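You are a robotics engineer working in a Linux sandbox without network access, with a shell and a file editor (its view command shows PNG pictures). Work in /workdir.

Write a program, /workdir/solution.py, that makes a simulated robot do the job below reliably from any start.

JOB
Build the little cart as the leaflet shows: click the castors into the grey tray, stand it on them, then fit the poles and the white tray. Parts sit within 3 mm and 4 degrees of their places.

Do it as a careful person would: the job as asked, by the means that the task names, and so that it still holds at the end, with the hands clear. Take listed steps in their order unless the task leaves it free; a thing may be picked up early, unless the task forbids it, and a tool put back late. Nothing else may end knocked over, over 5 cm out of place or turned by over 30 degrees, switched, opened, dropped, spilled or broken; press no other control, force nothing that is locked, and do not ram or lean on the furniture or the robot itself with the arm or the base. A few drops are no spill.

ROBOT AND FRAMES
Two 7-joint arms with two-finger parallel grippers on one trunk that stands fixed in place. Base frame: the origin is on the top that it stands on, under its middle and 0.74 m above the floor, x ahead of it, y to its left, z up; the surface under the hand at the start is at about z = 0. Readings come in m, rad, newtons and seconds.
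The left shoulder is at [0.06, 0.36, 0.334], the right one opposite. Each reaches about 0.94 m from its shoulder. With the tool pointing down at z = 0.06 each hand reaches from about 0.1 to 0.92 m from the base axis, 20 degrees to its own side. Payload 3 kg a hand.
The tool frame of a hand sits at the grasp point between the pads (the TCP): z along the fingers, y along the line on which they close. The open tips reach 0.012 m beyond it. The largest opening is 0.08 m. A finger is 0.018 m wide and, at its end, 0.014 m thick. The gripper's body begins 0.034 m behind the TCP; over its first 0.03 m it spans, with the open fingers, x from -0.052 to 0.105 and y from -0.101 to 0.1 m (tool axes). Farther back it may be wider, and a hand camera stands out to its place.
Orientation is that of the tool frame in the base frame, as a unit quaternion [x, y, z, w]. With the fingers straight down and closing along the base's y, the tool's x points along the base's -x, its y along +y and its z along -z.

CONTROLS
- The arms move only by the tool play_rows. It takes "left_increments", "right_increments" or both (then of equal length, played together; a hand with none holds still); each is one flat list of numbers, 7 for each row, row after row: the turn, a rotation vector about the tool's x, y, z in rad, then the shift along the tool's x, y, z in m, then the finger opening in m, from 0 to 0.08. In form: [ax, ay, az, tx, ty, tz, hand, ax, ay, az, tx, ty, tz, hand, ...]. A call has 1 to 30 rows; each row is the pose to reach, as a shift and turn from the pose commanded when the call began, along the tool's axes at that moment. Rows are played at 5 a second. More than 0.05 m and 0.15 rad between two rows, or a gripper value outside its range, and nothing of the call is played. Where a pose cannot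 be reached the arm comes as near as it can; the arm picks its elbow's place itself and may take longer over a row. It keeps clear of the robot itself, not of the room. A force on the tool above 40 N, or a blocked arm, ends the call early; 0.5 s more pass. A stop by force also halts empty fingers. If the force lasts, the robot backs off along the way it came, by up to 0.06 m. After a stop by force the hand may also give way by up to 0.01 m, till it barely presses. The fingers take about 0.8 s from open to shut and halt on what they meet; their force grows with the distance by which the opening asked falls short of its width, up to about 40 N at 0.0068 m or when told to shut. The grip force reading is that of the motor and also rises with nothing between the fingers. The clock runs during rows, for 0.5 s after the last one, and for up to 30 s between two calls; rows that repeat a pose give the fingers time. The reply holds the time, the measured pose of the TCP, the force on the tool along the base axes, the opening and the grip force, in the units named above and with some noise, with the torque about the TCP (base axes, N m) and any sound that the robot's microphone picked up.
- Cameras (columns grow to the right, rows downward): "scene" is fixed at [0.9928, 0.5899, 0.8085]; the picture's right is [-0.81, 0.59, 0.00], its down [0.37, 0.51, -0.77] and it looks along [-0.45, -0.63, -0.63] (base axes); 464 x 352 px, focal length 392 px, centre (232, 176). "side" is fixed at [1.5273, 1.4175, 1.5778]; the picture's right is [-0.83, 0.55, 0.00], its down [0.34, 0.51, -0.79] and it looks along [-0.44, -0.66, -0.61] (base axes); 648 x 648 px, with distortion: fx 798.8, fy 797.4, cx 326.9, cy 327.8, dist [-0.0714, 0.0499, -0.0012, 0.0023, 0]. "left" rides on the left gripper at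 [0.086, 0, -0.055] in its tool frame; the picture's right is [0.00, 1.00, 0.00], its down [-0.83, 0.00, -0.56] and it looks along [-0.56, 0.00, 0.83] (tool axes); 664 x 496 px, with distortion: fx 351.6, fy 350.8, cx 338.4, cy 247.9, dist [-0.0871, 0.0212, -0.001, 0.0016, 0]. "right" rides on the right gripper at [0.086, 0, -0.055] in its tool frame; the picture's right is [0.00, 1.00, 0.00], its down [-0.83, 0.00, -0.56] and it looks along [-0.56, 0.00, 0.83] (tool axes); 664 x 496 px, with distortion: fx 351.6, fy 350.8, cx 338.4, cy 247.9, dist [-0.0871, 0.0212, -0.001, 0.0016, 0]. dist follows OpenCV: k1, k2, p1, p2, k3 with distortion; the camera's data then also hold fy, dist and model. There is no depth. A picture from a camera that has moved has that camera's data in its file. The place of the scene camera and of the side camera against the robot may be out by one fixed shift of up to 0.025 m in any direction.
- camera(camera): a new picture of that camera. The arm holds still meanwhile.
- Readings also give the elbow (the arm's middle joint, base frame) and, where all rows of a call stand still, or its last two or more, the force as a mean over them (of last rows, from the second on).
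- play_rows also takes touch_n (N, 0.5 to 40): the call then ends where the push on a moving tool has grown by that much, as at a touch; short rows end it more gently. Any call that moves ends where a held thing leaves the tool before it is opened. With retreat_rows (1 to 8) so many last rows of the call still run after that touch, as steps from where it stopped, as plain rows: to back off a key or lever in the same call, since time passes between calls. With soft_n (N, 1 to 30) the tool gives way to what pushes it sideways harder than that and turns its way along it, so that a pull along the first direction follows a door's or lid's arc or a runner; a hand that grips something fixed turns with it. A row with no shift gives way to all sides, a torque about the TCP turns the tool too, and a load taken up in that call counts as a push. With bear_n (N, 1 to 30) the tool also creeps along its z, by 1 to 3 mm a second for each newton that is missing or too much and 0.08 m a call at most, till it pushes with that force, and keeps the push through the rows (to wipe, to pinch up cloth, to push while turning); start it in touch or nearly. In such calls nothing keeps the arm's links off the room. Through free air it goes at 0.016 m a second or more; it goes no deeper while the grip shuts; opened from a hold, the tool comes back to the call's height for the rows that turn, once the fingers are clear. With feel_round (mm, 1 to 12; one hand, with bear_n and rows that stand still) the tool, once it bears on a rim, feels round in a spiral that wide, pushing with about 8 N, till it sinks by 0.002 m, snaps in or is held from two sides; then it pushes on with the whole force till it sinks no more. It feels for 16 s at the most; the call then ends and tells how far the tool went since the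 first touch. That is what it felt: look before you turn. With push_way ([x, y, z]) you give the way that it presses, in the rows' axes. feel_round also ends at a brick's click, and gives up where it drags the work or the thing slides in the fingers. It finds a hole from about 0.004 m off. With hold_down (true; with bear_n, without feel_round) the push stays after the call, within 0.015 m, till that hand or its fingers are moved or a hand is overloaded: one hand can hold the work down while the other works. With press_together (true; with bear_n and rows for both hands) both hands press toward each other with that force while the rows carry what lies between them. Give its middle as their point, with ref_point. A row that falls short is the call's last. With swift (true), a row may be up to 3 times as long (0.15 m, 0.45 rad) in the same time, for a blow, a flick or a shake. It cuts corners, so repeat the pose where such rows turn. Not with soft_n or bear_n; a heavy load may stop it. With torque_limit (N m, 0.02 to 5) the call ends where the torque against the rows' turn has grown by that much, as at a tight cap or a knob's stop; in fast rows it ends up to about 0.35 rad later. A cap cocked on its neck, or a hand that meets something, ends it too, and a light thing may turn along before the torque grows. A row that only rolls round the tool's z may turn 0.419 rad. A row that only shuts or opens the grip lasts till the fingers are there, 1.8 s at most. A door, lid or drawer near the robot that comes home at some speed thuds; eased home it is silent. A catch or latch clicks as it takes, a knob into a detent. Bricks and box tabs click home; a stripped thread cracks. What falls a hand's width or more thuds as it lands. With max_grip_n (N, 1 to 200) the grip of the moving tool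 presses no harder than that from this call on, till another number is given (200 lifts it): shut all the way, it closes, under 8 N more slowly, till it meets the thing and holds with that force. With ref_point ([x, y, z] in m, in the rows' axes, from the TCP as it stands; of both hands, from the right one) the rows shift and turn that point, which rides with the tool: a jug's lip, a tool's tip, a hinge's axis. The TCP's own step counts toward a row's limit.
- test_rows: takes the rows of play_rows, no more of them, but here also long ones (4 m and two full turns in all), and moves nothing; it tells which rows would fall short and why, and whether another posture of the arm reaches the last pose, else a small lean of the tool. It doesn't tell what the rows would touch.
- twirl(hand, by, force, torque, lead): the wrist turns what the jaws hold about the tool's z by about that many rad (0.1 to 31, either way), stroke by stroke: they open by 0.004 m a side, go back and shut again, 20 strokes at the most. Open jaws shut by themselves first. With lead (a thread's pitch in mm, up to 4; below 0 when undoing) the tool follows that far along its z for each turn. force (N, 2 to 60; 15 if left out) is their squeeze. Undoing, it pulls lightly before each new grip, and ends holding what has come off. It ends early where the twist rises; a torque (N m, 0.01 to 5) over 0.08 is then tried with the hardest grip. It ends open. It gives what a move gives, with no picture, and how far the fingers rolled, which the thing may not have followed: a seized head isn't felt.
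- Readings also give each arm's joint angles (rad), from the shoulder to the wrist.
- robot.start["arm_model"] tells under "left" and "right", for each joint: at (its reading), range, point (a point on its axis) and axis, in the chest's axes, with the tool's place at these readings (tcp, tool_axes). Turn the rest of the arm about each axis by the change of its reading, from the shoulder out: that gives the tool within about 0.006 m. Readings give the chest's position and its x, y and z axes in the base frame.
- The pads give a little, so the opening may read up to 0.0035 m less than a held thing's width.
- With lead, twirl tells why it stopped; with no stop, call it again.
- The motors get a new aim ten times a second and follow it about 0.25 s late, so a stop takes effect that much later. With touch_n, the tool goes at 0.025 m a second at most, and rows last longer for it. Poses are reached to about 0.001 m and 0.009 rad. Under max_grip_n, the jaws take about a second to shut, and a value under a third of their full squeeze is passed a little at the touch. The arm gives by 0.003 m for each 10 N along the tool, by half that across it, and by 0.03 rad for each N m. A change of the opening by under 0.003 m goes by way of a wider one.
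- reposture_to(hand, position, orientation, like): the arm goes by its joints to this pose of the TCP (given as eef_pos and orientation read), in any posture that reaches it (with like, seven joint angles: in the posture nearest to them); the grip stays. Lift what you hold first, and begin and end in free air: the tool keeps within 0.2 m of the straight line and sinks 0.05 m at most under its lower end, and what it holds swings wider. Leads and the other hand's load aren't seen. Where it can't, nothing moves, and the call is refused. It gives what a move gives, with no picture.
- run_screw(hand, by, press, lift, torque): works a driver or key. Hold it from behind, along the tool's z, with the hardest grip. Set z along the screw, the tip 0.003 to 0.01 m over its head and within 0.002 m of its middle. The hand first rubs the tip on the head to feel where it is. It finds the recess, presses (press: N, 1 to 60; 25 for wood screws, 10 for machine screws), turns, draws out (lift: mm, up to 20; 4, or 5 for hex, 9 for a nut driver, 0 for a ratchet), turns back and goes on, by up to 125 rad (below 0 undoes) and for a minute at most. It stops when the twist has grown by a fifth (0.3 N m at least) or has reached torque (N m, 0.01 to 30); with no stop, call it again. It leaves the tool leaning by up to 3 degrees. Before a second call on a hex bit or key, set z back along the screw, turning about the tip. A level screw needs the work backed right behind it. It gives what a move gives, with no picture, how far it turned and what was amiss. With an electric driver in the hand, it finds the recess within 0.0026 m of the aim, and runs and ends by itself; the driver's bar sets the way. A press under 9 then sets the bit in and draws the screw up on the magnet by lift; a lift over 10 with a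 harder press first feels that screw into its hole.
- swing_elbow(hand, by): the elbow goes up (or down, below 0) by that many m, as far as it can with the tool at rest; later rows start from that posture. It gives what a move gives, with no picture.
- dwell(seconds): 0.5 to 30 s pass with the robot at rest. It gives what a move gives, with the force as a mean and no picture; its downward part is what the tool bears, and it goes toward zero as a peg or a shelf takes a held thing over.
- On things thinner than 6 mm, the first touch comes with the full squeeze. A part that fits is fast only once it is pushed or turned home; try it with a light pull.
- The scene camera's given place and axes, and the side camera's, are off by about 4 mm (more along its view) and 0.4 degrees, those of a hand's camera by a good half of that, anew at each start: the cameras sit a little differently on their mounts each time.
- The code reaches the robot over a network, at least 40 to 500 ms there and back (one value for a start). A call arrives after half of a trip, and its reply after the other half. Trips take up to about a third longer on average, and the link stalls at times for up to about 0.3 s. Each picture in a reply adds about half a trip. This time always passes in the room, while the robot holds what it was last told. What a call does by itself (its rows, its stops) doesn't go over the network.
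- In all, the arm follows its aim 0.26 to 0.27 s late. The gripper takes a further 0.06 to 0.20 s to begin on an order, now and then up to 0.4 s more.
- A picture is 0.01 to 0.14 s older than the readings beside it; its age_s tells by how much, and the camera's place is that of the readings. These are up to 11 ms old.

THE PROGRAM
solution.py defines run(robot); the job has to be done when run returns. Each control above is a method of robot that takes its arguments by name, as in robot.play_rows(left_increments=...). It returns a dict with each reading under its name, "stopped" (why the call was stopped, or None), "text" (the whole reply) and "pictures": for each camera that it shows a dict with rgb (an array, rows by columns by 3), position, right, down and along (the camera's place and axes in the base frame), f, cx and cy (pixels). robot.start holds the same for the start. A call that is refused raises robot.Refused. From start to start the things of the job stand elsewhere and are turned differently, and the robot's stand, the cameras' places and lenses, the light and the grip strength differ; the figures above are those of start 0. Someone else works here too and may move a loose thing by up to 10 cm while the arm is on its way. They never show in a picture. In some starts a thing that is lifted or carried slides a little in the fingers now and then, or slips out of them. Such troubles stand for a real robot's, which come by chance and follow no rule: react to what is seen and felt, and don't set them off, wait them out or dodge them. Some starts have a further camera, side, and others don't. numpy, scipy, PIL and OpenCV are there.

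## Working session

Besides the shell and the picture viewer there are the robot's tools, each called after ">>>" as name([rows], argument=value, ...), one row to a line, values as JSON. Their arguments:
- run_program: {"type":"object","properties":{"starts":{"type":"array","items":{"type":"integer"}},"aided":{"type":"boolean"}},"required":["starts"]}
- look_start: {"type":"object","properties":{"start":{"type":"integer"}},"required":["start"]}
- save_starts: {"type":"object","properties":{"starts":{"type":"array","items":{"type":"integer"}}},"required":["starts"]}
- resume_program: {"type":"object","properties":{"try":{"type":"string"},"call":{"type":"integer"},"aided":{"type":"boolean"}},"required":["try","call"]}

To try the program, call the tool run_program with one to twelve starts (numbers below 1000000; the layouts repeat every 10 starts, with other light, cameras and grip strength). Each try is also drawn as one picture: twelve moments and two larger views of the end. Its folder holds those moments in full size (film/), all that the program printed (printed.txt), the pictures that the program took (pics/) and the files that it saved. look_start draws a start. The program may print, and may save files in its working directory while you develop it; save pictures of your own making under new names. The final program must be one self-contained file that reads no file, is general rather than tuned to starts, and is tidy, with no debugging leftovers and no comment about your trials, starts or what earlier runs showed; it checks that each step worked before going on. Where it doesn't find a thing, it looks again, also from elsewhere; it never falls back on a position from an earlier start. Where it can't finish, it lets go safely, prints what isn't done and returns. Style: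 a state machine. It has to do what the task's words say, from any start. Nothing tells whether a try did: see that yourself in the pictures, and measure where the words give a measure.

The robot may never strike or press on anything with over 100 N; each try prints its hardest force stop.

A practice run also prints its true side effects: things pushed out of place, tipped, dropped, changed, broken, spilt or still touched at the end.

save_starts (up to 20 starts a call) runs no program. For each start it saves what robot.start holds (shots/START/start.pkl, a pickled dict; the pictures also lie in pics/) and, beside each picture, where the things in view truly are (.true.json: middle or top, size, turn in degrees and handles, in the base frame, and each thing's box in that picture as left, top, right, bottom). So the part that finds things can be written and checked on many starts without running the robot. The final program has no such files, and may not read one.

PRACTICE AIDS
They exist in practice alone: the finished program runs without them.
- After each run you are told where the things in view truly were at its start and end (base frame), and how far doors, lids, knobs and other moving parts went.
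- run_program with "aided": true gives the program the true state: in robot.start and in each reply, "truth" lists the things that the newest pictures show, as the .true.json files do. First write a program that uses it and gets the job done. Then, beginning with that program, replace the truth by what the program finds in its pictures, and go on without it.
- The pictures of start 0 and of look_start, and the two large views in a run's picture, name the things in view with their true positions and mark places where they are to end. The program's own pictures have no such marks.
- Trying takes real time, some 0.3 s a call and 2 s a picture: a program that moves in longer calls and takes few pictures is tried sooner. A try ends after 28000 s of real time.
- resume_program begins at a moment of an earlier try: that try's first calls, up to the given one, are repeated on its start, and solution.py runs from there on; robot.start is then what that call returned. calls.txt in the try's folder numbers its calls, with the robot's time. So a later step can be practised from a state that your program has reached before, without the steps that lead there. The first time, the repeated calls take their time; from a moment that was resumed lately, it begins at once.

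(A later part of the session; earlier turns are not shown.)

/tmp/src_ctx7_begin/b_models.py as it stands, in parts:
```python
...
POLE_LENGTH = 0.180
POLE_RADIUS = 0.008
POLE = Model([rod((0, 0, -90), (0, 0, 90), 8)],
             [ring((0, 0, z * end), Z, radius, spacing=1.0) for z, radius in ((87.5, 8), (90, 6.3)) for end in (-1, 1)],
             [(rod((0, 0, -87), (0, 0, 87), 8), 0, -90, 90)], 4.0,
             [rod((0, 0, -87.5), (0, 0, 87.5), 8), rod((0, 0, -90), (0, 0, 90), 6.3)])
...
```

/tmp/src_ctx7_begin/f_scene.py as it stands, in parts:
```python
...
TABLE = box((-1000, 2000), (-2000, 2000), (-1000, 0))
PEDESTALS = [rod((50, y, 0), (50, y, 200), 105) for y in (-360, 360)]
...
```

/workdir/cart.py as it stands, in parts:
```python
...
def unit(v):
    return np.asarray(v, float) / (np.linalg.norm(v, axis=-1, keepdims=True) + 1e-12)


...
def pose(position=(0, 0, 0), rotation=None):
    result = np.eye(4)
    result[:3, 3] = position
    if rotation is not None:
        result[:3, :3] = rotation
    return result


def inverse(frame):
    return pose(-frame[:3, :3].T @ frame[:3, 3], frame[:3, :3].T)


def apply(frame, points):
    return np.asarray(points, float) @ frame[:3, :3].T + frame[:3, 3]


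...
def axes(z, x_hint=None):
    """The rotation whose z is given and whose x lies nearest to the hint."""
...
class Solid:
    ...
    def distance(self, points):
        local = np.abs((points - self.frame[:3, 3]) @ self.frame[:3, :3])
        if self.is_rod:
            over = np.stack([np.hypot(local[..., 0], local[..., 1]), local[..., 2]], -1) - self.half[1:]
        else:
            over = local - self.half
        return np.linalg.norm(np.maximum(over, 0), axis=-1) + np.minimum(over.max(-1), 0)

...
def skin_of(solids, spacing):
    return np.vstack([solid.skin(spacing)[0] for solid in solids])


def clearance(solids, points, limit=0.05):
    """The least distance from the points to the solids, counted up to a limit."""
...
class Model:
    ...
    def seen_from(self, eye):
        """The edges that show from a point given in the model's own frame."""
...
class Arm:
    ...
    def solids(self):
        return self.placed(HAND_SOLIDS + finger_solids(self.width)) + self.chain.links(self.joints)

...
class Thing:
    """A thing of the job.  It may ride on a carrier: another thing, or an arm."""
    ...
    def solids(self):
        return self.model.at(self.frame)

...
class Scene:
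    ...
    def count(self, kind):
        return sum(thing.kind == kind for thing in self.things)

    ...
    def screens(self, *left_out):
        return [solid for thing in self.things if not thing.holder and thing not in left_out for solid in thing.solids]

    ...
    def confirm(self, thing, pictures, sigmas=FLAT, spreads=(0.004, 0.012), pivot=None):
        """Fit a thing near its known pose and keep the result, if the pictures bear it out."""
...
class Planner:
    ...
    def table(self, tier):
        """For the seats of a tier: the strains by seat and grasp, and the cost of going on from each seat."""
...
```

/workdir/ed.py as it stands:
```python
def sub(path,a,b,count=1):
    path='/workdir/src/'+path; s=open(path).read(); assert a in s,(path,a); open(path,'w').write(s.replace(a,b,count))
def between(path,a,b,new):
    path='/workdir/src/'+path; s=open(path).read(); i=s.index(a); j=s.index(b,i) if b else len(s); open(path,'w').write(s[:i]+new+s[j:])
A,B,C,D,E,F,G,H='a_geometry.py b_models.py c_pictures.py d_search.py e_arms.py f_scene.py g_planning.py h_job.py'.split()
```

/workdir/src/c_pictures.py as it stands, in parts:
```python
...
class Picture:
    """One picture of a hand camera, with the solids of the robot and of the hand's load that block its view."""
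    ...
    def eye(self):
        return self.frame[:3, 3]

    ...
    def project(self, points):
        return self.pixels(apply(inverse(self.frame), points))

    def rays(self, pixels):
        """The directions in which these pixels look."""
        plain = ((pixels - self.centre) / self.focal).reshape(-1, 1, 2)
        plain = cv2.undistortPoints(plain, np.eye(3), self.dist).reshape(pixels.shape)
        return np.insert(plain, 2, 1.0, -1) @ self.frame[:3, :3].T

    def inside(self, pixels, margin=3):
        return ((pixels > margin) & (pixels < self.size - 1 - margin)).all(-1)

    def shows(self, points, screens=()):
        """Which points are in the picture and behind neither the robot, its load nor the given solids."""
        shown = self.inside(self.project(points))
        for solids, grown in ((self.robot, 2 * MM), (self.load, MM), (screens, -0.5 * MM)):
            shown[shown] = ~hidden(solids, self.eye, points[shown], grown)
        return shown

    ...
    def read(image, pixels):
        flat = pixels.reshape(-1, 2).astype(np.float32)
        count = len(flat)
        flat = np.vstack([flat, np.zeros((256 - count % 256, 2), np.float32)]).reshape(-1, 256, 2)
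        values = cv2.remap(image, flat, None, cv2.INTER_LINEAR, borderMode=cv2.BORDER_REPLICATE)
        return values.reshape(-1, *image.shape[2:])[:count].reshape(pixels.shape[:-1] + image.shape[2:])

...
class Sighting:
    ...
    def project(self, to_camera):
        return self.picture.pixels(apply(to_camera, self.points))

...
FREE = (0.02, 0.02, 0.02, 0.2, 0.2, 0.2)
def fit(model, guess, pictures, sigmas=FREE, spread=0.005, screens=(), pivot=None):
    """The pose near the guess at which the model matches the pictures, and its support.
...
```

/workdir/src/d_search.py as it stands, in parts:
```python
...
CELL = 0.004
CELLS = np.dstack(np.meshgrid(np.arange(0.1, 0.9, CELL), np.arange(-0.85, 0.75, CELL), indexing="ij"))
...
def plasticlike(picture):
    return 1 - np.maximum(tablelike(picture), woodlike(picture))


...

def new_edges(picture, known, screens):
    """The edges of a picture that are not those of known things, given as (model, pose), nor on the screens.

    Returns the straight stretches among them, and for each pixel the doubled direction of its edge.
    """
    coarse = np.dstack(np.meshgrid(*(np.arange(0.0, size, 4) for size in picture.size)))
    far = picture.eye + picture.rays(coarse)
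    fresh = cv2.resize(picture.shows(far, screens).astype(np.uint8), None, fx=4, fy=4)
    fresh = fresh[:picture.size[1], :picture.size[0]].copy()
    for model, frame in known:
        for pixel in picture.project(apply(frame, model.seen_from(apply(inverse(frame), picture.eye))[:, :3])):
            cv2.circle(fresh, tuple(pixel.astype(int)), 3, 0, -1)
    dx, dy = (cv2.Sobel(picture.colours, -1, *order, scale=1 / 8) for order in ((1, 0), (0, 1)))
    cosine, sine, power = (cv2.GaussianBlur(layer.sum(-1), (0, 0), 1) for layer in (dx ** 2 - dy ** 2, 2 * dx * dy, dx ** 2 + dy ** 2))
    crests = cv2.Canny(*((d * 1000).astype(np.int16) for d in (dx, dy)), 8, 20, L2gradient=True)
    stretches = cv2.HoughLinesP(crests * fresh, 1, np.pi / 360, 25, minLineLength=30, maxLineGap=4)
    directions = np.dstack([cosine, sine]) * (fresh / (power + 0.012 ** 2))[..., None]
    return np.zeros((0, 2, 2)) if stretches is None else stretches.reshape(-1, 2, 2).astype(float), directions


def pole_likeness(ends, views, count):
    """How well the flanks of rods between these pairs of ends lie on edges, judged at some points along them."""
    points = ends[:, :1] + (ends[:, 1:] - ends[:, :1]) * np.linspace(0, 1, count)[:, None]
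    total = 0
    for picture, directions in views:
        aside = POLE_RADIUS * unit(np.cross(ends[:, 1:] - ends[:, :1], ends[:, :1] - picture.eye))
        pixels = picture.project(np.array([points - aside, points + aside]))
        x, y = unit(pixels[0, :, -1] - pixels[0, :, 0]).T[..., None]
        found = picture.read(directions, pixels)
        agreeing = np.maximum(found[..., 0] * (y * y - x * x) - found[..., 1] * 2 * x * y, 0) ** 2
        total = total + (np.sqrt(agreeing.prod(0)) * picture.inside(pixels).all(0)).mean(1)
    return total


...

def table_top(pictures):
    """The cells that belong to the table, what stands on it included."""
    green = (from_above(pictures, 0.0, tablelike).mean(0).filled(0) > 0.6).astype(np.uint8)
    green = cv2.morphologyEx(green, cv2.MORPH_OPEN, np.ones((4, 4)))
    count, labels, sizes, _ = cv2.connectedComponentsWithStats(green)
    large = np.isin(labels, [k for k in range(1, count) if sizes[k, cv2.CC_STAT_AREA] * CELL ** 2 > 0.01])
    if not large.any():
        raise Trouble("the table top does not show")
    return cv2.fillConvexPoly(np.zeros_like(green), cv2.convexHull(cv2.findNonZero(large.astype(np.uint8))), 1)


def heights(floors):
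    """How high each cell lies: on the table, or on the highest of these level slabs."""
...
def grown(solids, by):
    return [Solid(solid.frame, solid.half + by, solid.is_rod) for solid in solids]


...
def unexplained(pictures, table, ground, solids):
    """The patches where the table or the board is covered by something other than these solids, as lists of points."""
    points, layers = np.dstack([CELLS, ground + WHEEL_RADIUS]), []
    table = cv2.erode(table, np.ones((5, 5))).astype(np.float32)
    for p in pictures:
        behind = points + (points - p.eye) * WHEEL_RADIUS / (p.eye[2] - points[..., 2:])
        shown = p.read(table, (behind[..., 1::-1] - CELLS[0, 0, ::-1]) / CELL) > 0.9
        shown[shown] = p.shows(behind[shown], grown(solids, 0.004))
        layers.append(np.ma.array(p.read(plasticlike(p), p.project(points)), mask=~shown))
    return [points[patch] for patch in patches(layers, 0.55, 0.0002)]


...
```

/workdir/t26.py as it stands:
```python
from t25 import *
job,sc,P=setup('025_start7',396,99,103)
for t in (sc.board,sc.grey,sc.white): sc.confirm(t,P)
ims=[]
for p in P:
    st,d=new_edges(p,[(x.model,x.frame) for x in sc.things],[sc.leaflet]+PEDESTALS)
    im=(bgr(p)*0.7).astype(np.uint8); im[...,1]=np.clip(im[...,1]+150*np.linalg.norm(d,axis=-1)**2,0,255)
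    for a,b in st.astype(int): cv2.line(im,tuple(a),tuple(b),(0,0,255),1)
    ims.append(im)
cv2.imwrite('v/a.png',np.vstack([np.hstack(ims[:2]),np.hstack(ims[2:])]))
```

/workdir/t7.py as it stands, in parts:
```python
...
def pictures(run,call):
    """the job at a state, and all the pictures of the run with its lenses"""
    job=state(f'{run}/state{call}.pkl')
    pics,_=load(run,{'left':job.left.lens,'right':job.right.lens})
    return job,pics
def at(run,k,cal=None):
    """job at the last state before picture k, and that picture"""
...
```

View /workdir/v/a.png

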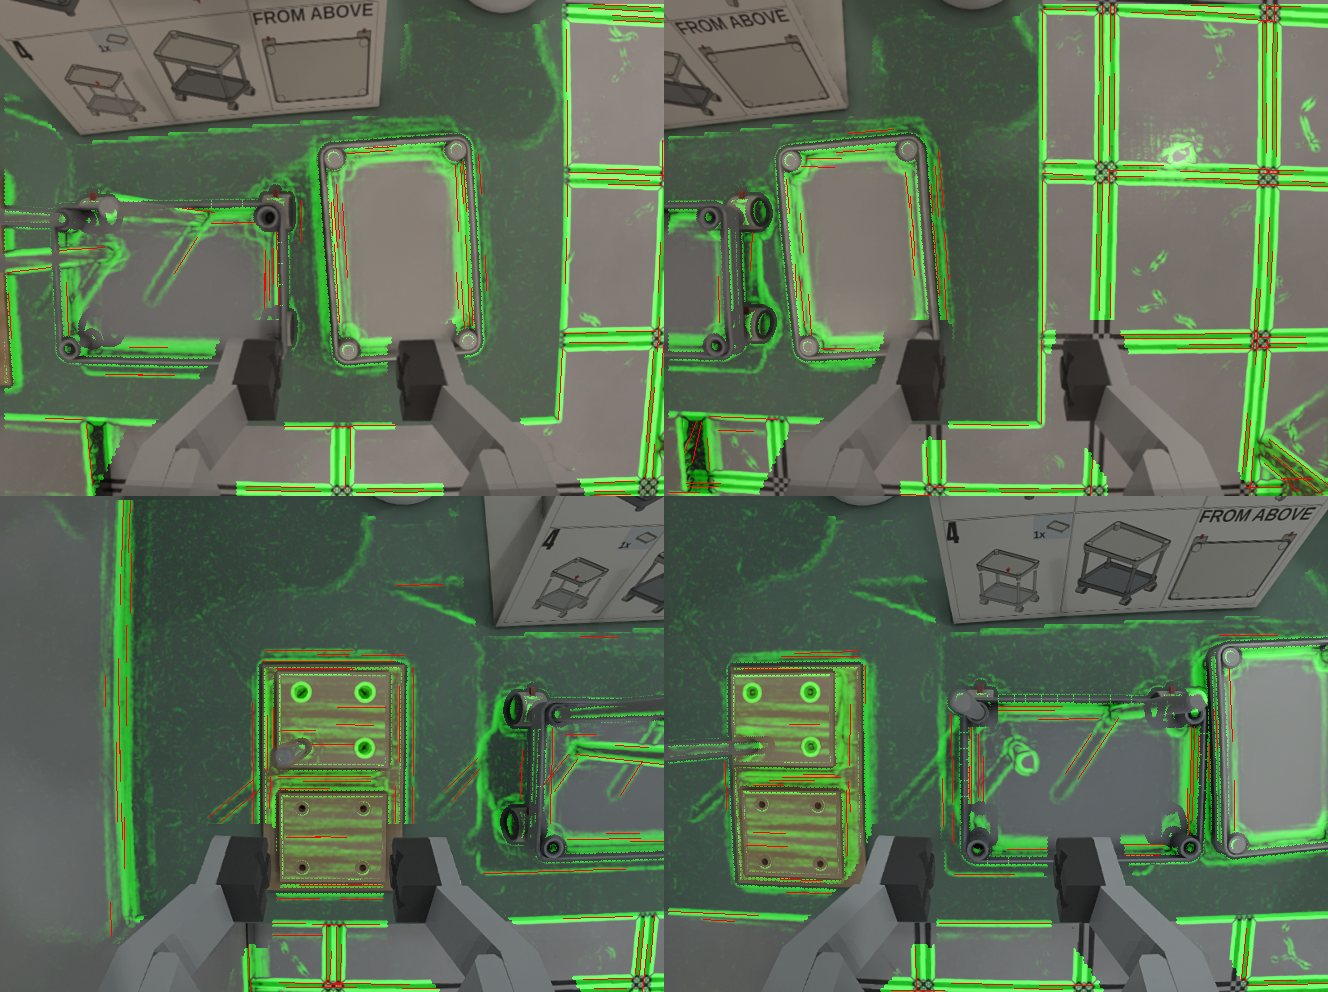

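```bash
cd /workdir; python - <<'E'
from ed import *
between(D,'def new_edges(','def pole_likeness','''def new_edges(picture, known, screens):
    """The sharp edges of plastic or metal that belong neither to known things, given as (model, pose), nor to the screens.

    Returns the straight stretches among them, and for each pixel the doubled direction of its edge.
    """
    coarse = np.dstack(np.meshgrid(*(np.arange(1.5, size + 2, 4) for size in picture.size)))
    fresh = picture.shows(picture.eye + picture.rays(coarse), screens).repeat(4, 0).repeat(4, 1)
    fresh = fresh[:picture.size[1], :picture.size[0]] * cv2.dilate(np.uint8(plasticlike(picture) > 0.6), np.ones((7, 7)))
    for model, frame in known:
        for pixel in picture.project(apply(frame, model.seen_from(apply(inverse(frame), picture.eye))[:, :3])):
            cv2.circle(fresh, tuple(pixel.astype(int)), 3, 0, -1)
    fine, broad = (np.array([cv2.Sobel(image, -1, *order, scale=1 / 8) for order in ((1, 0), (0, 1))])
                   for image in (picture.colours, cv2.GaussianBlur(picture.colours, (0, 0), 2)))
    dx, dy = fine * np.clip(2 - 2.2 * (fine * broad).sum((0, 3)) / ((fine ** 2).sum((0, 3)) + 1e-9), 0, 1)[..., None]
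    cosine, sine, power = (cv2.GaussianBlur(layer.sum(-1), (0, 0), 1)
                           for layer in (dx ** 2 - dy ** 2, 2 * dx * dy, dx ** 2 + dy ** 2))
    crests = cv2.Canny(np.int16(dx * 1000), np.int16(dy * 1000), 8, 20, L2gradient=True)
    stretches = cv2.HoughLinesP(crests * fresh, 1, np.pi / 360, 25, minLineLength=30, maxLineGap=4)
    directions = np.dstack([cosine, sine]) * (fresh / (power + 0.01 ** 2))[..., None]
    return np.zeros((0, 2, 2)) if stretches is None else stretches.reshape(-1, 2, 2).astype(float), directions


''')
E
python t26.py; python t25.py
```

```text
025_start2 247 [('pol', 'gr'), ('pol', 'bo'), ('pol', 'bo')]
215 8.5
   1.26 [465. -38. 152.] [ 0.01  0.01 -1.  ] -> 0.54 [465. -36. 153.] [ 0.01 -0.01 -1.  ] room -1.1
   1.23 [377. -79.   6.] [-0.  1.  0.] -> 0.55 [375. -80.   5.] [ 0.07  1.   -0.01] room -4.2
   1.0 [583. -65.   9.] [-0.01  1.    0.  ] -> 0.47 [578. -67.  10.] [-0.    1.   -0.01] room 0.7
   0.99 [367. -50.  14.] [-0.3  -0.18 -0.94] -> 0.4 [369. -54.  15.] [-0.28 -0.22 -0.93] room -72.4
   0.99 [ 697. -492.  102.] [ 0.55  0.09 -0.83] -> 0.31 [ 697. -492.  103.] [ 0.54  0.07 -0.84] room 22.6
   0.98 [262. 506.  19.] [-0.12  0.36 -0.93] -> 0.38 [263. 506.  19.] [-0.11  0.36 -0.93] room -67.1
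025_start2 269 [('pol', 'gr'), ('pol', 'bo')]
166 7.6
   1.55 [373. 499.  78.] [ 0.15 -0.19  0.97] -> 0.61 [375. 496.  87.] [ 0.15 -0.19  0.97] room -2.8
   1.07 [465. -33. 156.] [-0.    0.05 -1.  ] -> 0.58 [465. -33. 154.] [ 0.01  0.02 -1.  ] room 0.0
   0.94 [381. -48.  18.] [-0.1   0.78 -0.62] -> 0.44 [384. -48.  18.] [-0.1   0.79 -0.61] room -43.1
   0.93 [402.  51. 179.] [ 0.02 -0.07  1.  ] -> 0.49 [402.  50. 171.] [ 0.02 -0.06  1.  ] room -8.6
   0.92 [391. -84.  76.] [-0.05  0.94 -0.34] -> 0.58 [393. -86.  73.] [-0.02  0.94 -0.35] room -1.5
   0.9 [450. 515. 137.] [-0.98 -0.05  0.17] -> 0.73 [450. 517. 130.] [-0.99 -0.03  0.11] room 50.0
025_start2 297 [('pol', 'gr')]
321 13.1
   1.6 [ 399. -412.   64.] [-0.16  0.66 -0.74] -> 0.46 [ 399. -415.   65.] [-0.16  0.64 -0.75] room -19.4
   1.6 [ 388. -451.   22.] [0.09 0.95 0.29] -> 0.51 [ 389. -454.   24.] [0.08 0.97 0.24] room -19.4
   1.44 [427. 222.   9.] [-0.08  1.    0.  ] -> 0.63 [432. 222.   8.] [-0.07  1.    0.02] room -6.0
   1.39 [ 403. -439.   80.] [ 0.01  1.   -0.05] -> 0.41 [ 403. -436.   81.] [ 0.    1.   -0.06] room 27.7
   1.38 [ 416. -438.  138.] [0.22 0.54 0.81] -> 0.36 [ 419. -437.  142.] [0.21 0.56 0.8 ] room 25.6
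   1.33 [ 410. -454.  113.] [0.15 0.82 0.56] -> 0.51 [ 411. -457.  112.] [0.16 0.82 0.55] room 42.7
025_start7 374 [('pol', 'gr'), ('pol', 'bo'), ('pol', 'bo')]
199 7.9
   1.96 [603. -73.  10.] [-0.01  1.    0.06] -> 0.71 [600. -74.   8.] [-0.01  1.    0.06] room -5.6
   1.28 [596. -88.  47.] [-0.    0.99 -0.11] -> 0.83 [593. -87.  47.] [ 0.01  1.   -0.08] room -0.4
   1.11 [394. -52. -11.] [0.2  0.59 0.78] -> 0.36 [392. -52.  -8.] [0.19 0.6  0.77] room -82.4
   0.97 [630. 435.  71.] [ 0.16  0.83 -0.54] -> 0.35 [628. 433.  79.] [ 0.15  0.83 -0.53] room 24.4
   0.95 [419. -34. 151.] [ 0.01  0.   -1.  ] -> 0.74 [420. -33. 154.] [-0. -0. -1.] room -0.7
   0.94 [532. 455. 106.] [-0.9  -0.17  0.41] -> 0.73 [531. 452. 111.] [-0.91 -0.12  0.39] room 50.0
025_start7 396 [('pol', 'gr'), ('pol', 'bo')]
161 7.4
   1.44 [377. 457.  98.] [0.16 0.03 0.99] -> 0.55 [375. 462.  88.] [ 0.15 -0.01  0.99] room -2.7
   1.24 [ 463. -150.  121.] [-0.02  0.16 -0.99] -> 0.53 [ 463. -148.  127.] [-0.02  0.16 -0.99] room -1.3
   1.09 [568. 457.  92.] [-0.3   0.02  0.95] -> 0.73 [570. 462.  85.] [-0.32  0.    0.95] room -3.2
   0.99 [ 687. -449.  102.] [ 0.33  0.02 -0.94] -> 0.39 [ 686. -449.  105.] [ 0.32  0.03 -0.95] room 16.8
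   0.88 [664. 142. 113.] [-0.39  0.54  0.75] -> 0.41 [664. 141. 111.] [-0.42  0.53  0.74] room 38.4
   0.81 [575. 447.  59.] [-0.26  0.07  0.96] -> 0.37 [574. 444.  64.] [-0.28  0.05  0.96] room -24.5
025_start7 426 [('pol', 'gr')]
355 12.9
   1.53 [ 465. -561.   65.] [0.05 0.82 0.57] -> 0.62 [ 462. -566.   57.] [0.05 0.83 0.56] room -0.2
   1.47 [ 458. -564.   20.] [0.02 0.99 0.17] -> 0.81 [ 458. -562.   19.] [0.01 0.98 0.22] room -15.6
   1.46 [407. 462.  26.] [ 0.21 -0.2   0.96] -> 0.34 [406. 461.  26.] [ 0.21 -0.19  0.96] room -62.7
   1.44 [598. -55.  50.] [-0.07  0.94  0.34] -> 0.65 [594. -58.  49.] [-0.08  0.94  0.34] room -1.5
   1.43 [591. -98.  25.] [ 0.16  0.64 -0.75] -> 0.44 [596. -99.  28.] [ 0.21  0.63 -0.75] room -44.4
   1.36 [418. 455.  96.] [ 0.19 -0.    0.98] -> 0.55 [416. 458.  90.] [ 0.18 -0.03  0.98] room -0.1
```

View /workdir/v/a.png

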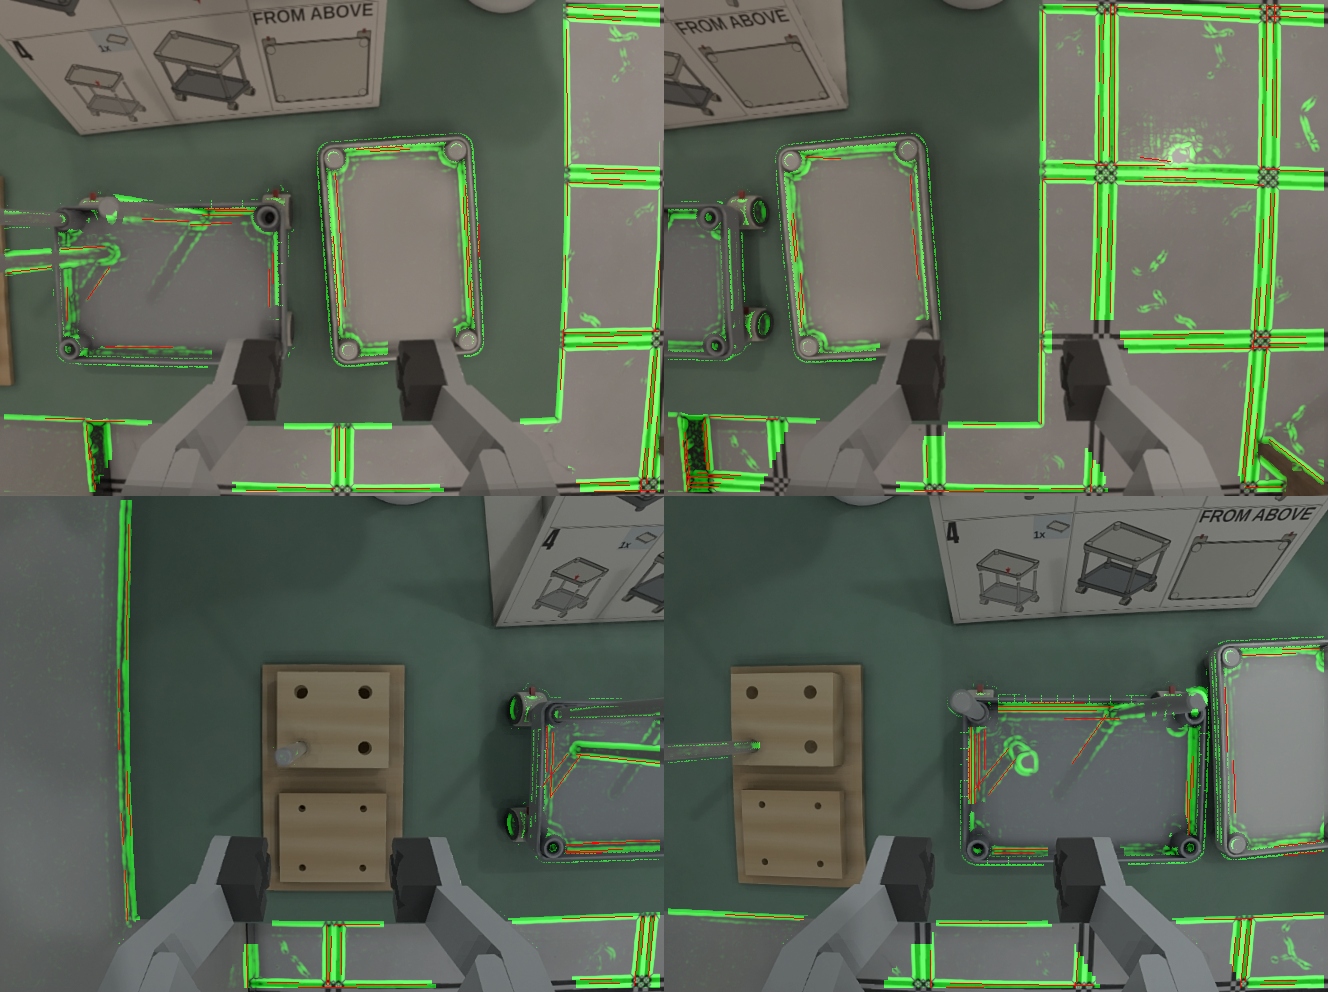

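```bash
cd /workdir; python - <<'E'
from ed import *
between(D,'def new_edges(','def table_top','''def on_table(table, points):
    return Picture.read(table.astype(np.float32), (points[..., 1::-1] - CELLS[0, 0, ::-1]) / CELL) > 0.9


def sharp_edges(picture, table, screens):
    """The sharp edges of plastic or metal that show over the table and beside the screens.

    Returns the straight stretches among them, and for each pixel the doubled direction of its edge.
    """
    rays = picture.rays(np.dstack(np.meshgrid(*(np.arange(0.5, size + 1, 2) for size in picture.size))))
    ground = picture.eye - rays * picture.eye[2] / np.minimum(rays[..., 2:], -0.1)
    shown = on_table(cv2.erode(table, np.ones((5, 5))), ground)
    shown[shown] = picture.shows(ground[shown], grown(screens, 0.003))
    shown = shown.repeat(2, 0).repeat(2, 1)[:picture.size[1], :picture.size[0]]
    shown = shown * cv2.dilate(np.uint8(plasticlike(picture) > 0.6), np.ones((7, 7)))
    fine, broad = (np.array([cv2.Sobel(image, -1, *order, scale=1 / 8) for order in ((1, 0), (0, 1))])
                   for image in (picture.colours, cv2.GaussianBlur(picture.colours, (0, 0), 2)))
    dx, dy = fine * np.clip(2 - 2.2 * (fine * broad).sum((0, 3)) / ((fine ** 2).sum((0, 3)) + 1e-9), 0, 1)[..., None]
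    cosine, sine, power = (cv2.GaussianBlur(layer.sum(-1), (0, 0), 1)
                           for layer in (dx ** 2 - dy ** 2, 2 * dx * dy, dx ** 2 + dy ** 2))
    crests = cv2.Canny(np.int16(dx * 1000), np.int16(dy * 1000), 8, 20, L2gradient=True)
    stretches = cv2.HoughLinesP(crests * shown, 1, np.pi / 360, 25, minLineLength=30, maxLineGap=4)
    directions = np.dstack([cosine, sine]) * (shown / (power + 0.01 ** 2))[..., None]
    return [] if stretches is None else picture.rays(stretches.reshape(-1, 2, 2)), directions


def pole_likeness(ends, views, count):
    """In how many views both flanks of rods between these pairs of ends lie on edges."""
    points = ends[:, :1] + (ends[:, 1:] - ends[:, :1]) * np.linspace(0, 1, count)[:, None]
    total = 0
    for picture, directions in views:
        aside = np.cross(unit(ends[:, 1:] - ends[:, :1]), unit(ends.mean(1, keepdims=True) - picture.eye))
        pixels = picture.project(np.array([points + side * POLE_RADIUS * unit(aside) for side in (-1, 1)]))
        x, y = unit(pixels[0, :, -1] - pixels[0, :, 0]).T[..., None]
        found = picture.read(directions, pixels)
        agreeing = np.maximum(found[..., 0] * (y * y - x * x) - found[..., 1] * 2 * x * y, 0) ** 2
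        broadside = np.minimum(2 * np.linalg.norm(aside, axis=-1), 1)
        total = total + (broadside * (agreeing.sum(0) / 6 + agreeing.min(0) * 2 / 3) * picture.inside(pixels).all(0)).mean(1)
    return total


def locate_pole(pictures, table, screens, solids):
    """The likeliest pose of a pole that stands, lies or leans on the solids, and in how many views it shows.

    Each straight edge is tried as a flank at all heights.  The best rods are shifted to where they
    match best and rest on something.
    """
    edges = [sharp_edges(picture, table, screens) for picture in pictures]
    views = [(picture, directions) for picture, (_, directions) in zip(pictures, edges)]
    levels = np.array(list(itertools.product(np.arange(POLE_RADIUS, 0.26, 0.007), repeat=2)))[..., None]
    seeds = []
    for picture, (stretches, _) in zip(pictures, edges):
        for rays in stretches:
            flanks = picture.eye + rays * (levels - picture.eye[2]) / np.minimum(rays[:, 2:], -0.1)
            ends = np.vstack([flanks + side * POLE_RADIUS * unit(np.cross(*rays)) for side in (-1, 1)])
            ends = ends[np.linalg.norm(ends[:, 1] - ends[:, 0], axis=1) < POLE_LENGTH + 0.01]
            if len(ends):
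                scores = pole_likeness(ends, views, 4)
                seeds.append((scores.max(), ends[scores.argmax()]))
    if not seeds:
        return pose(), 0.0

    def rods(centres, directions):
        return centres[:, None] + unit(directions)[:, None] * np.array([[-0.5], [0.5]]) * POLE_LENGTH

    def merit(ends):
        spine = ends[:, :1] + (ends[:, 1:] - ends[:, :1]) * np.linspace(0.04, 0.96, 16)[:, None]
        gaps = np.min([solid.distance(spine) for solid in solids], axis=(0, 2)) - POLE_RADIUS
        return pole_likeness(ends, views, 24) * np.exp(-np.maximum(np.abs(gaps) - 0.002, 0) / 0.01)

    seeds = np.array([ends for _, ends in sorted(seeds, key=lambda seed: -seed[0])[:24]])
    along = unit(seeds[:, 1] - seeds[:, 0])
    ends = np.vstack([rods(seeds.mean(1) + slide * along, along) for slide in np.arange(-0.08, 0.081, 0.008)])
    scores, random = merit(ends), np.random.default_rng(0)
    for survivors, size in zip(np.geomspace(100, 4, 24).astype(int), np.geomspace(0.005, 0.001, 24)):
        kept = np.resize(np.argsort(-scores)[:survivors], 100)
        ends, scores = ends[kept], scores[kept]
        tried = ends + random.normal(size=ends.shape) * size
        tried = rods(tried.mean(1), tried[:, 1] - tried[:, 0])
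        merits = merit(tried)
        ends[merits > scores], scores = tried[merits > scores], np.maximum(scores, merits)
    first, last = ends[scores.argmax()]
    return pose((first + last) / 2, axes(last - first)), float(scores.max())


''')
sub(D,'''    table = cv2.erode(table, np.ones((5, 5))).astype(np.float32)
''','')
sub(D,'''p.read(table, (behind[..., 1::-1] - CELLS[0, 0, ::-1]) / CELL) > 0.9''','''on_table(cv2.erode(table, np.ones((5, 5))), behind)''')
E
cat > t25.py <<'E'
from t7 import *
def setup(run,call,ks):
    job,pics=pictures(run,call); sc=job.scene; P=[pics[k] for k in ks]
    sc.things=[t for t in sc.things if t.kind not in('stray','unknown')]
    for t in (sc.board,sc.grey,sc.white): sc.confirm(t,P)
    return job,sc,P
def screens(sc):
    floors=[sc.grey.solids[0].frame[:3,3],sc.white.solids[0].frame[:3,3]]
    out=[sc.leaflet]+PEDESTALS
    for t in sc.things:
        if t is sc.board: continue
        S=t.solids
        if t in (sc.grey,sc.white): S=[s for i,s in enumerate(S) if i not in (0,3,6)]
        if t.kind=='castor': continue
        out+=S
    return out
if __name__=='__main__':
  for run,call,ks in [('025_start2',247,range(57,61)),('025_start2',269,range(63,67)),('025_start2',297,range(71,79)),('025_start7',374,range(93,97)),('025_start7',396,range(99,103)),('025_start7',426,range(108,116)),('025_start7',426,range(112,120))]:
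    job,sc,P=setup(run,call,ks)
    print(run,call,[(t.kind[:3],t.carrier.kind[:2]) for t in sc.things if t.kind=='pole'])
    for i in range(6-sc.count('pole')):
        t=time.time(); f,s=locate_pole(P,sc.table,screens(sc),[TABLE]+sc.screens()); t=time.time()-t
        f2,sh=fit(POLE,f,P,FREE,0.004,sc.screens())
        print('  ',round(t,1),round(s,2),np.round(f[:3,3]*1000),f[:3,2].round(2),'->',round(sh,2),np.round(f2[:3,3]*1000),f2[:3,2].round(2),'room',round(1000*clearance([TABLE]+sc.screens(),skin_of(POLE.at(f2),0.004)),1))
        sc.things.append(Thing('pole',POLE,f2))
E
python t25.py
```

```text
025_start2 247 [('pol', 'gr'), ('pol', 'bo'), ('pol', 'bo')]
   2.0 1.01 [464. -39. 154.] [-0.  0. -1.] -> 0.57 [464. -37. 153.] [-0.   -0.03 -1.  ] room -1.1
   2.1 0.99 [582. -59.   9.] [-0.01  1.    0.04] -> 0.48 [578. -60.  12.] [-0.02  1.    0.04] room 0.6
   2.0 0.76 [424. 250.   8.] [-0.08  1.    0.01] -> 0.63 [427. 252.   5.] [-0.08  1.   -0.01] room -4.2
025_start2 269 [('pol', 'gr'), ('pol', 'bo')]
   2.3 1.21 [384. -85.  29.] [0.03 0.97 0.23] -> 0.67 [388. -86.  29.] [0.04 0.98 0.21] room -0.8
   2.1 0.84 [466. -31. 157.] [ 0.    0.01 -1.  ] -> 0.59 [465. -33. 154.] [ 0.01  0.02 -1.  ] room 0.0
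   2.2 0.8 [402.  54. 181.] [ 0.01 -0.13  0.99] -> 0.49 [402.  52. 173.] [ 0.01 -0.1   0.99] room -6.5
   2.0 0.88 [432. 223.   6.] [-0.08  1.   -0.03] -> 0.58 [436. 223.   3.] [-0.08  1.   -0.06] room -9.9
025_start2 297 [('pol', 'gr')]
   9.3 3.11 [ 395. -442.   49.] [0.05 0.99 0.1 ] -> 0.61 [ 393. -445.   43.] [0.03 1.   0.04] room -6.0
   8.5 2.3 [427. 233.  13.] [-0.08  1.   -0.01] -> 0.59 [432. 234.  14.] [-0.07  1.    0.04] room -7.0
   10.3 1.65 [465. -38. 156.] [-0.   -0.02 -1.  ] -> 0.52 [464. -37. 153.] [ 0.01 -0.02 -1.  ] room -1.1
   8.5 1.63 [579. -82.  33.] [ 0.04  0.96 -0.26] -> 0.43 [576. -84.  31.] [ 0.05  0.96 -0.27] room -1.4
   7.5 1.42 [402.  52. 180.] [-0.01 -0.02 -1.  ] -> 0.59 [401.  52. 177.] [ 0.01 -0.   -1.  ] room -2.0
025_start7 374 [('pol', 'gr'), ('pol', 'bo'), ('pol', 'bo')]
   2.0 1.35 [600. -49.  23.] [-0.03  1.    0.04] -> 0.76 [596. -49.  28.] [-0.    1.    0.01] room 0.2
   1.9 0.71 [421. -33. 153.] [ 0.02  0.01 -1.  ] -> 0.74 [420. -33. 154.] [-0. -0. -1.] room -0.7
   2.3 0.95 [604. 228.  10.] [-0.07  1.   -0.02] -> 0.69 [599. 225.  15.] [-0.07  1.    0.01] room -6.6
025_start7 396 [('pol', 'gr'), ('pol', 'bo')]
   2.4 0.96 [ 463. -155.  152.] [-0.01  0.14 -0.99] -> 0.53 [ 464. -151.  151.] [-0.01  0.14 -0.99] room -1.3
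   2.6 0.92 [333. 189.  56.] [-0.09  0.99 -0.11] -> 0.37 [337. 189.  58.] [-0.09  0.99 -0.07] room 2.3
   2.3 0.69 [444. 121.  68.] [1.   0.07 0.01] -> 0.44 [448. 125.  68.] [ 1.    0.07 -0.  ] room 6.6
   2.0 0.61 [ 413. -100.  105.] [-0.    1.    0.07] -> 0.54 [ 415. -100.  106.] [0.   1.   0.09] room -3.5
025_start7 426 [('pol', 'gr')]
   12.0 3.39 [ 460. -559.   36.] [0.03 0.93 0.36] -> 0.94 [ 460. -556.   36.] [0.03 0.95 0.32] room -0.6
   9.6 2.14 [ 463. -151.  155.] [0.01 0.   1.  ] -> 0.69 [ 464. -150.  153.] [-0.  0.  1.] room -1.1
   9.2 1.99 [595. -77.  55.] [-0.01  1.   -0.01] -> 0.77 [591. -75.  57.] [-0.  1.  0.] room -1.4
   8.6 1.94 [598. 194.  49.] [-0.06  1.   -0.03] -> 0.31 [598. 194.  50.] [-0.06  1.   -0.03] room -0.2
   11.0 1.38 [421. -33. 153.] [ 0.01  0.   -1.  ] -> 0.73 [420. -33. 154.] [-0. -0. -1.] room -0.7
025_start7 426 [('pol', 'gr')]
   9.5 3.43 [ 460. -560.   35.] [0.03 0.94 0.34] -> 0.96 [ 460. -556.   36.] [0.03 0.95 0.32] room -0.5
   10.2 1.96 [ 463. -151.  157.] [-0.01 -0.02 -1.  ] -> 0.74 [ 464. -150.  153.] [ 0. -0. -1.] room -1.1
   8.4 1.26 [600. -87.  29.] [ 0.04  0.97 -0.24] -> 0.75 [596. -87.  31.] [ 0.05  0.96 -0.27] room -0.9
   7.3 1.0 [421. -34. 154.] [ 0.01 -0.01 -1.  ] -> 0.74 [420. -33. 154.] [-0. -0. -1.] room -0.6
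   8.2 0.95 [403. -81.  10.] [-0.01  1.    0.04] -> 0.9 [406. -81.  10.] [-0.    1.    0.05] room -3.1
```

```bash
cd /workdir; cat > t26.py <<'E'
from t25 import *
ims=[]
for run,call,ks,f in [('025_start7',374,range(93,97),pose([.596,-.049,.028],axes(Y))),('025_start2',297,range(71,79),pose([.427,.233,.013],axes([-0.08,1,0])))]:
  job,sc,P=setup(run,call,ks)
  for p in ([P[0],P[3]] if call==374 else [P[0],P[1]]):
    st,d=sharp_edges(p,sc.table,screens(sc))
    im=bgr(p); im[...,1]=np.clip(im[...,1]+100*np.linalg.norm(d,axis=-1)**2,0,255)
    for q in p.project(apply(f,POLE.seen_from(apply(inverse(f),p.eye))[:,:3])).astype(int): cv2.circle(im,tuple(q),0,(0,0,255),-1)
    ims.append(im)
cv2.imwrite('v/a.png',np.vstack([np.hstack(ims[:2]),np.hstack(ims[2:])]))
E
python t26.py
```

```text
(no output)
```

View /workdir/v/a.png

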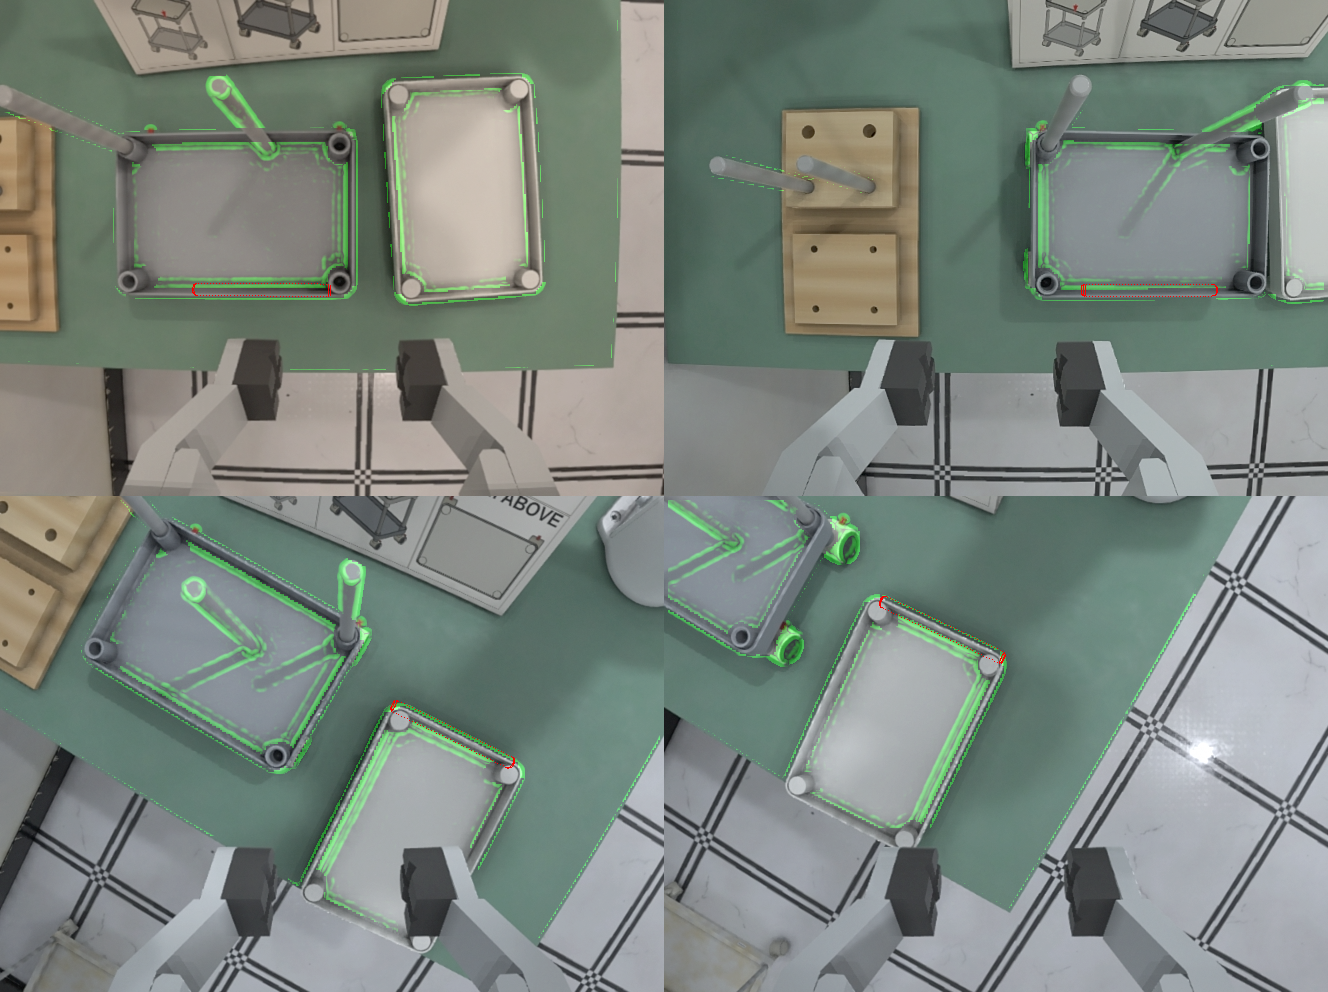

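```bash
cd /workdir; python - <<'E'
from ed import *
between(D,'''    cosine, sine, power = (cv2''','''def pole_likeness''','''    crests = shown * cv2.Canny(np.int16(dx * 1000), np.int16(dy * 1000), 8, 16, L2gradient=True)
    stretches = cv2.HoughLinesP(crests, 1, np.pi / 360, 25, minLineLength=30, maxLineGap=4)
    doubled = np.dstack([(dx ** 2 - dy ** 2).sum(-1), (2 * dx * dy).sum(-1)]) * (crests > 0)[..., None]
    doubled /= np.linalg.norm(doubled, axis=-1, keepdims=True) + 0.012 ** 2
    directions = cv2.GaussianBlur(doubled, (0, 0), 1.5) * 4
    directions /= np.maximum(np.linalg.norm(directions, axis=-1, keepdims=True), 1)
    return [] if stretches is None else picture.rays(stretches.reshape(-1, 2, 2)), directions


''')
sub(D,"found[..., 1] * 2 * x * y, 0) ** 2","found[..., 1] * 2 * x * y, 0)")
E
python t25.py
```

```text
025_start2 247 [('pol', 'gr'), ('pol', 'bo'), ('pol', 'bo')]
   3.2 1.24 [464. -38. 153.] [-0.    0.02 -1.  ] -> 0.53 [464. -36. 153.] [ 0.   -0.01 -1.  ] room -1.1
   3.2 0.75 [557. 323.   8.] [ 1.    0.07 -0.02] -> 0.0 [557. 323.   8.] [ 1.    0.07 -0.02] room -1.7
   3.2 0.78 [566. -72.   9.] [-0.    1.    0.03] -> 0.0 [566. -72.   9.] [-0.    1.    0.03] room -1.9
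025_start2 269 [('pol', 'gr'), ('pol', 'bo')]
   3.8 1.01 [402.  53. 180.] [ 0.02 -0.12  0.99] -> 0.47 [402.  51. 175.] [ 0.02 -0.12  0.99] room -4.3
   3.3 0.99 [465. -31. 156.] [ 0.    0.01 -1.  ] -> 0.59 [465. -33. 154.] [ 0.01  0.02 -1.  ] room -0.0
   3.2 0.56 [531. -82.  58.] [-0.81  0.59 -0.  ] -> 0.39 [530. -81.  56.] [-0.79  0.61  0.04] room -3.4
   3.0 0.64 [396. -56. 120.] [0.04 0.94 0.35] -> 0.44 [396. -54. 111.] [0.03 0.95 0.31] room -0.9
025_start2 297 [('pol', 'gr')]
   12.8 3.35 [ 396. -450.   53.] [0.07 0.98 0.21] -> 0.52 [ 395. -449.   52.] [0.08 0.98 0.21] room -1.1
   10.3 2.26 [464. -38. 154.] [-0.    0.02 -1.  ] -> 0.5 [464. -36. 153.] [ 0.01 -0.02 -1.  ] room -1.2
   9.6 1.56 [402.  52. 181.] [0.01 0.01 1.  ] -> 0.6 [401.  52. 177.] [-0.01  0.    1.  ] room -1.9
   8.3 1.54 [426. 225.  10.] [-0.09  1.   -0.04] -> 0.58 [432. 227.  13.] [-0.08  1.   -0.01] room -6.8
   7.8 1.28 [531. -82.  59.] [-0.81  0.58  0.  ] -> 0.36 [532. -82.  59.] [-0.82  0.57 -0.02] room -2.8
025_start7 374 [('pol', 'gr'), ('pol', 'bo'), ('pol', 'bo')]
   2.2 0.9 [421. -33. 153.] [ 0.01  0.01 -1.  ] -> 0.74 [420. -33. 154.] [-0. -0. -1.] room -0.7
   2.2 0.81 [590. -82.   6.] [-0.  1.  0.] -> 0.3 [588. -83.   5.] [0.01 1.   0.01] room -4.1
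   2.0 0.66 [605. 204.  13.] [-0.07  1.   -0.  ] -> 0.58 [601. 206.  13.] [-0.07  1.    0.04] room -6.0
025_start7 396 [('pol', 'gr'), ('pol', 'bo')]
   2.4 1.02 [ 463. -149.  155.] [0.   0.02 1.  ] -> 0.72 [ 464. -150.  151.] [0. 0. 1.] room -0.6
   2.2 0.87 [418. -82.  11.] [-0.01  1.   -0.03] -> 0.0 [418. -82.  11.] [-0.01  1.   -0.03] room 0.5
   1.9 0.82 [334. 172.  58.] [-0.1   0.99 -0.13] -> 0.37 [337. 173.  55.] [-0.1   0.98 -0.18] room -1.5
   1.9 0.4 [ 526. -195.   72.] [-0.55 -0.04 -0.83] -> 0.25 [ 527. -196.   71.] [-0.56 -0.03 -0.83] room -8.2
025_start7 426 [('pol', 'gr')]
   9.0 3.55 [ 460. -556.   38.] [0.03 0.93 0.35] -> 0.94 [ 460. -556.   36.] [0.03 0.95 0.32] room -0.6
   8.3 2.61 [ 463. -151.  156.] [ 0. -0.  1.] -> 0.69 [ 464. -150.  153.] [-0.  0.  1.] room -1.1
   8.4 1.74 [591. -77.   8.] [-0.01  1.   -0.01] -> 0.25 [590. -76.   8.] [ 0.  1. -0.] room -0.0
   7.5 1.66 [421. -33. 154.] [ 0.01 -0.   -1.  ] -> 0.73 [420. -33. 154.] [-0. -0. -1.] room -0.7
   6.1 1.46 [603. 250.  14.] [-0.07  1.   -0.  ] -> 0.51 [598. 250.  11.] [-0.08  1.    0.01] room -5.7
025_start7 426 [('pol', 'gr')]
   6.5 3.51 [ 460. -557.   36.] [0.03 0.94 0.34] -> 0.96 [ 460. -556.   36.] [0.03 0.95 0.32] room -0.5
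   6.6 2.2 [ 463. -151.  155.] [-0.   -0.01 -1.  ] -> 0.74 [ 464. -150.  153.] [ 0. -0. -1.] room -1.1
   6.0 1.34 [421. -33. 154.] [ 0.01 -0.01 -1.  ] -> 0.75 [420. -33. 154.] [-0. -0. -1.] room -0.6
   5.3 0.98 [588. -76.  20.] [-0.03  0.99  0.16] -> 0.26 [588. -76.  21.] [-0.03  0.99  0.16] room -1.6
   5.3 0.81 [419. -76.  42.] [-0.01  0.99  0.12] -> 0.0 [419. -76.  42.] [-0.01  0.99  0.12] room 0.4
```

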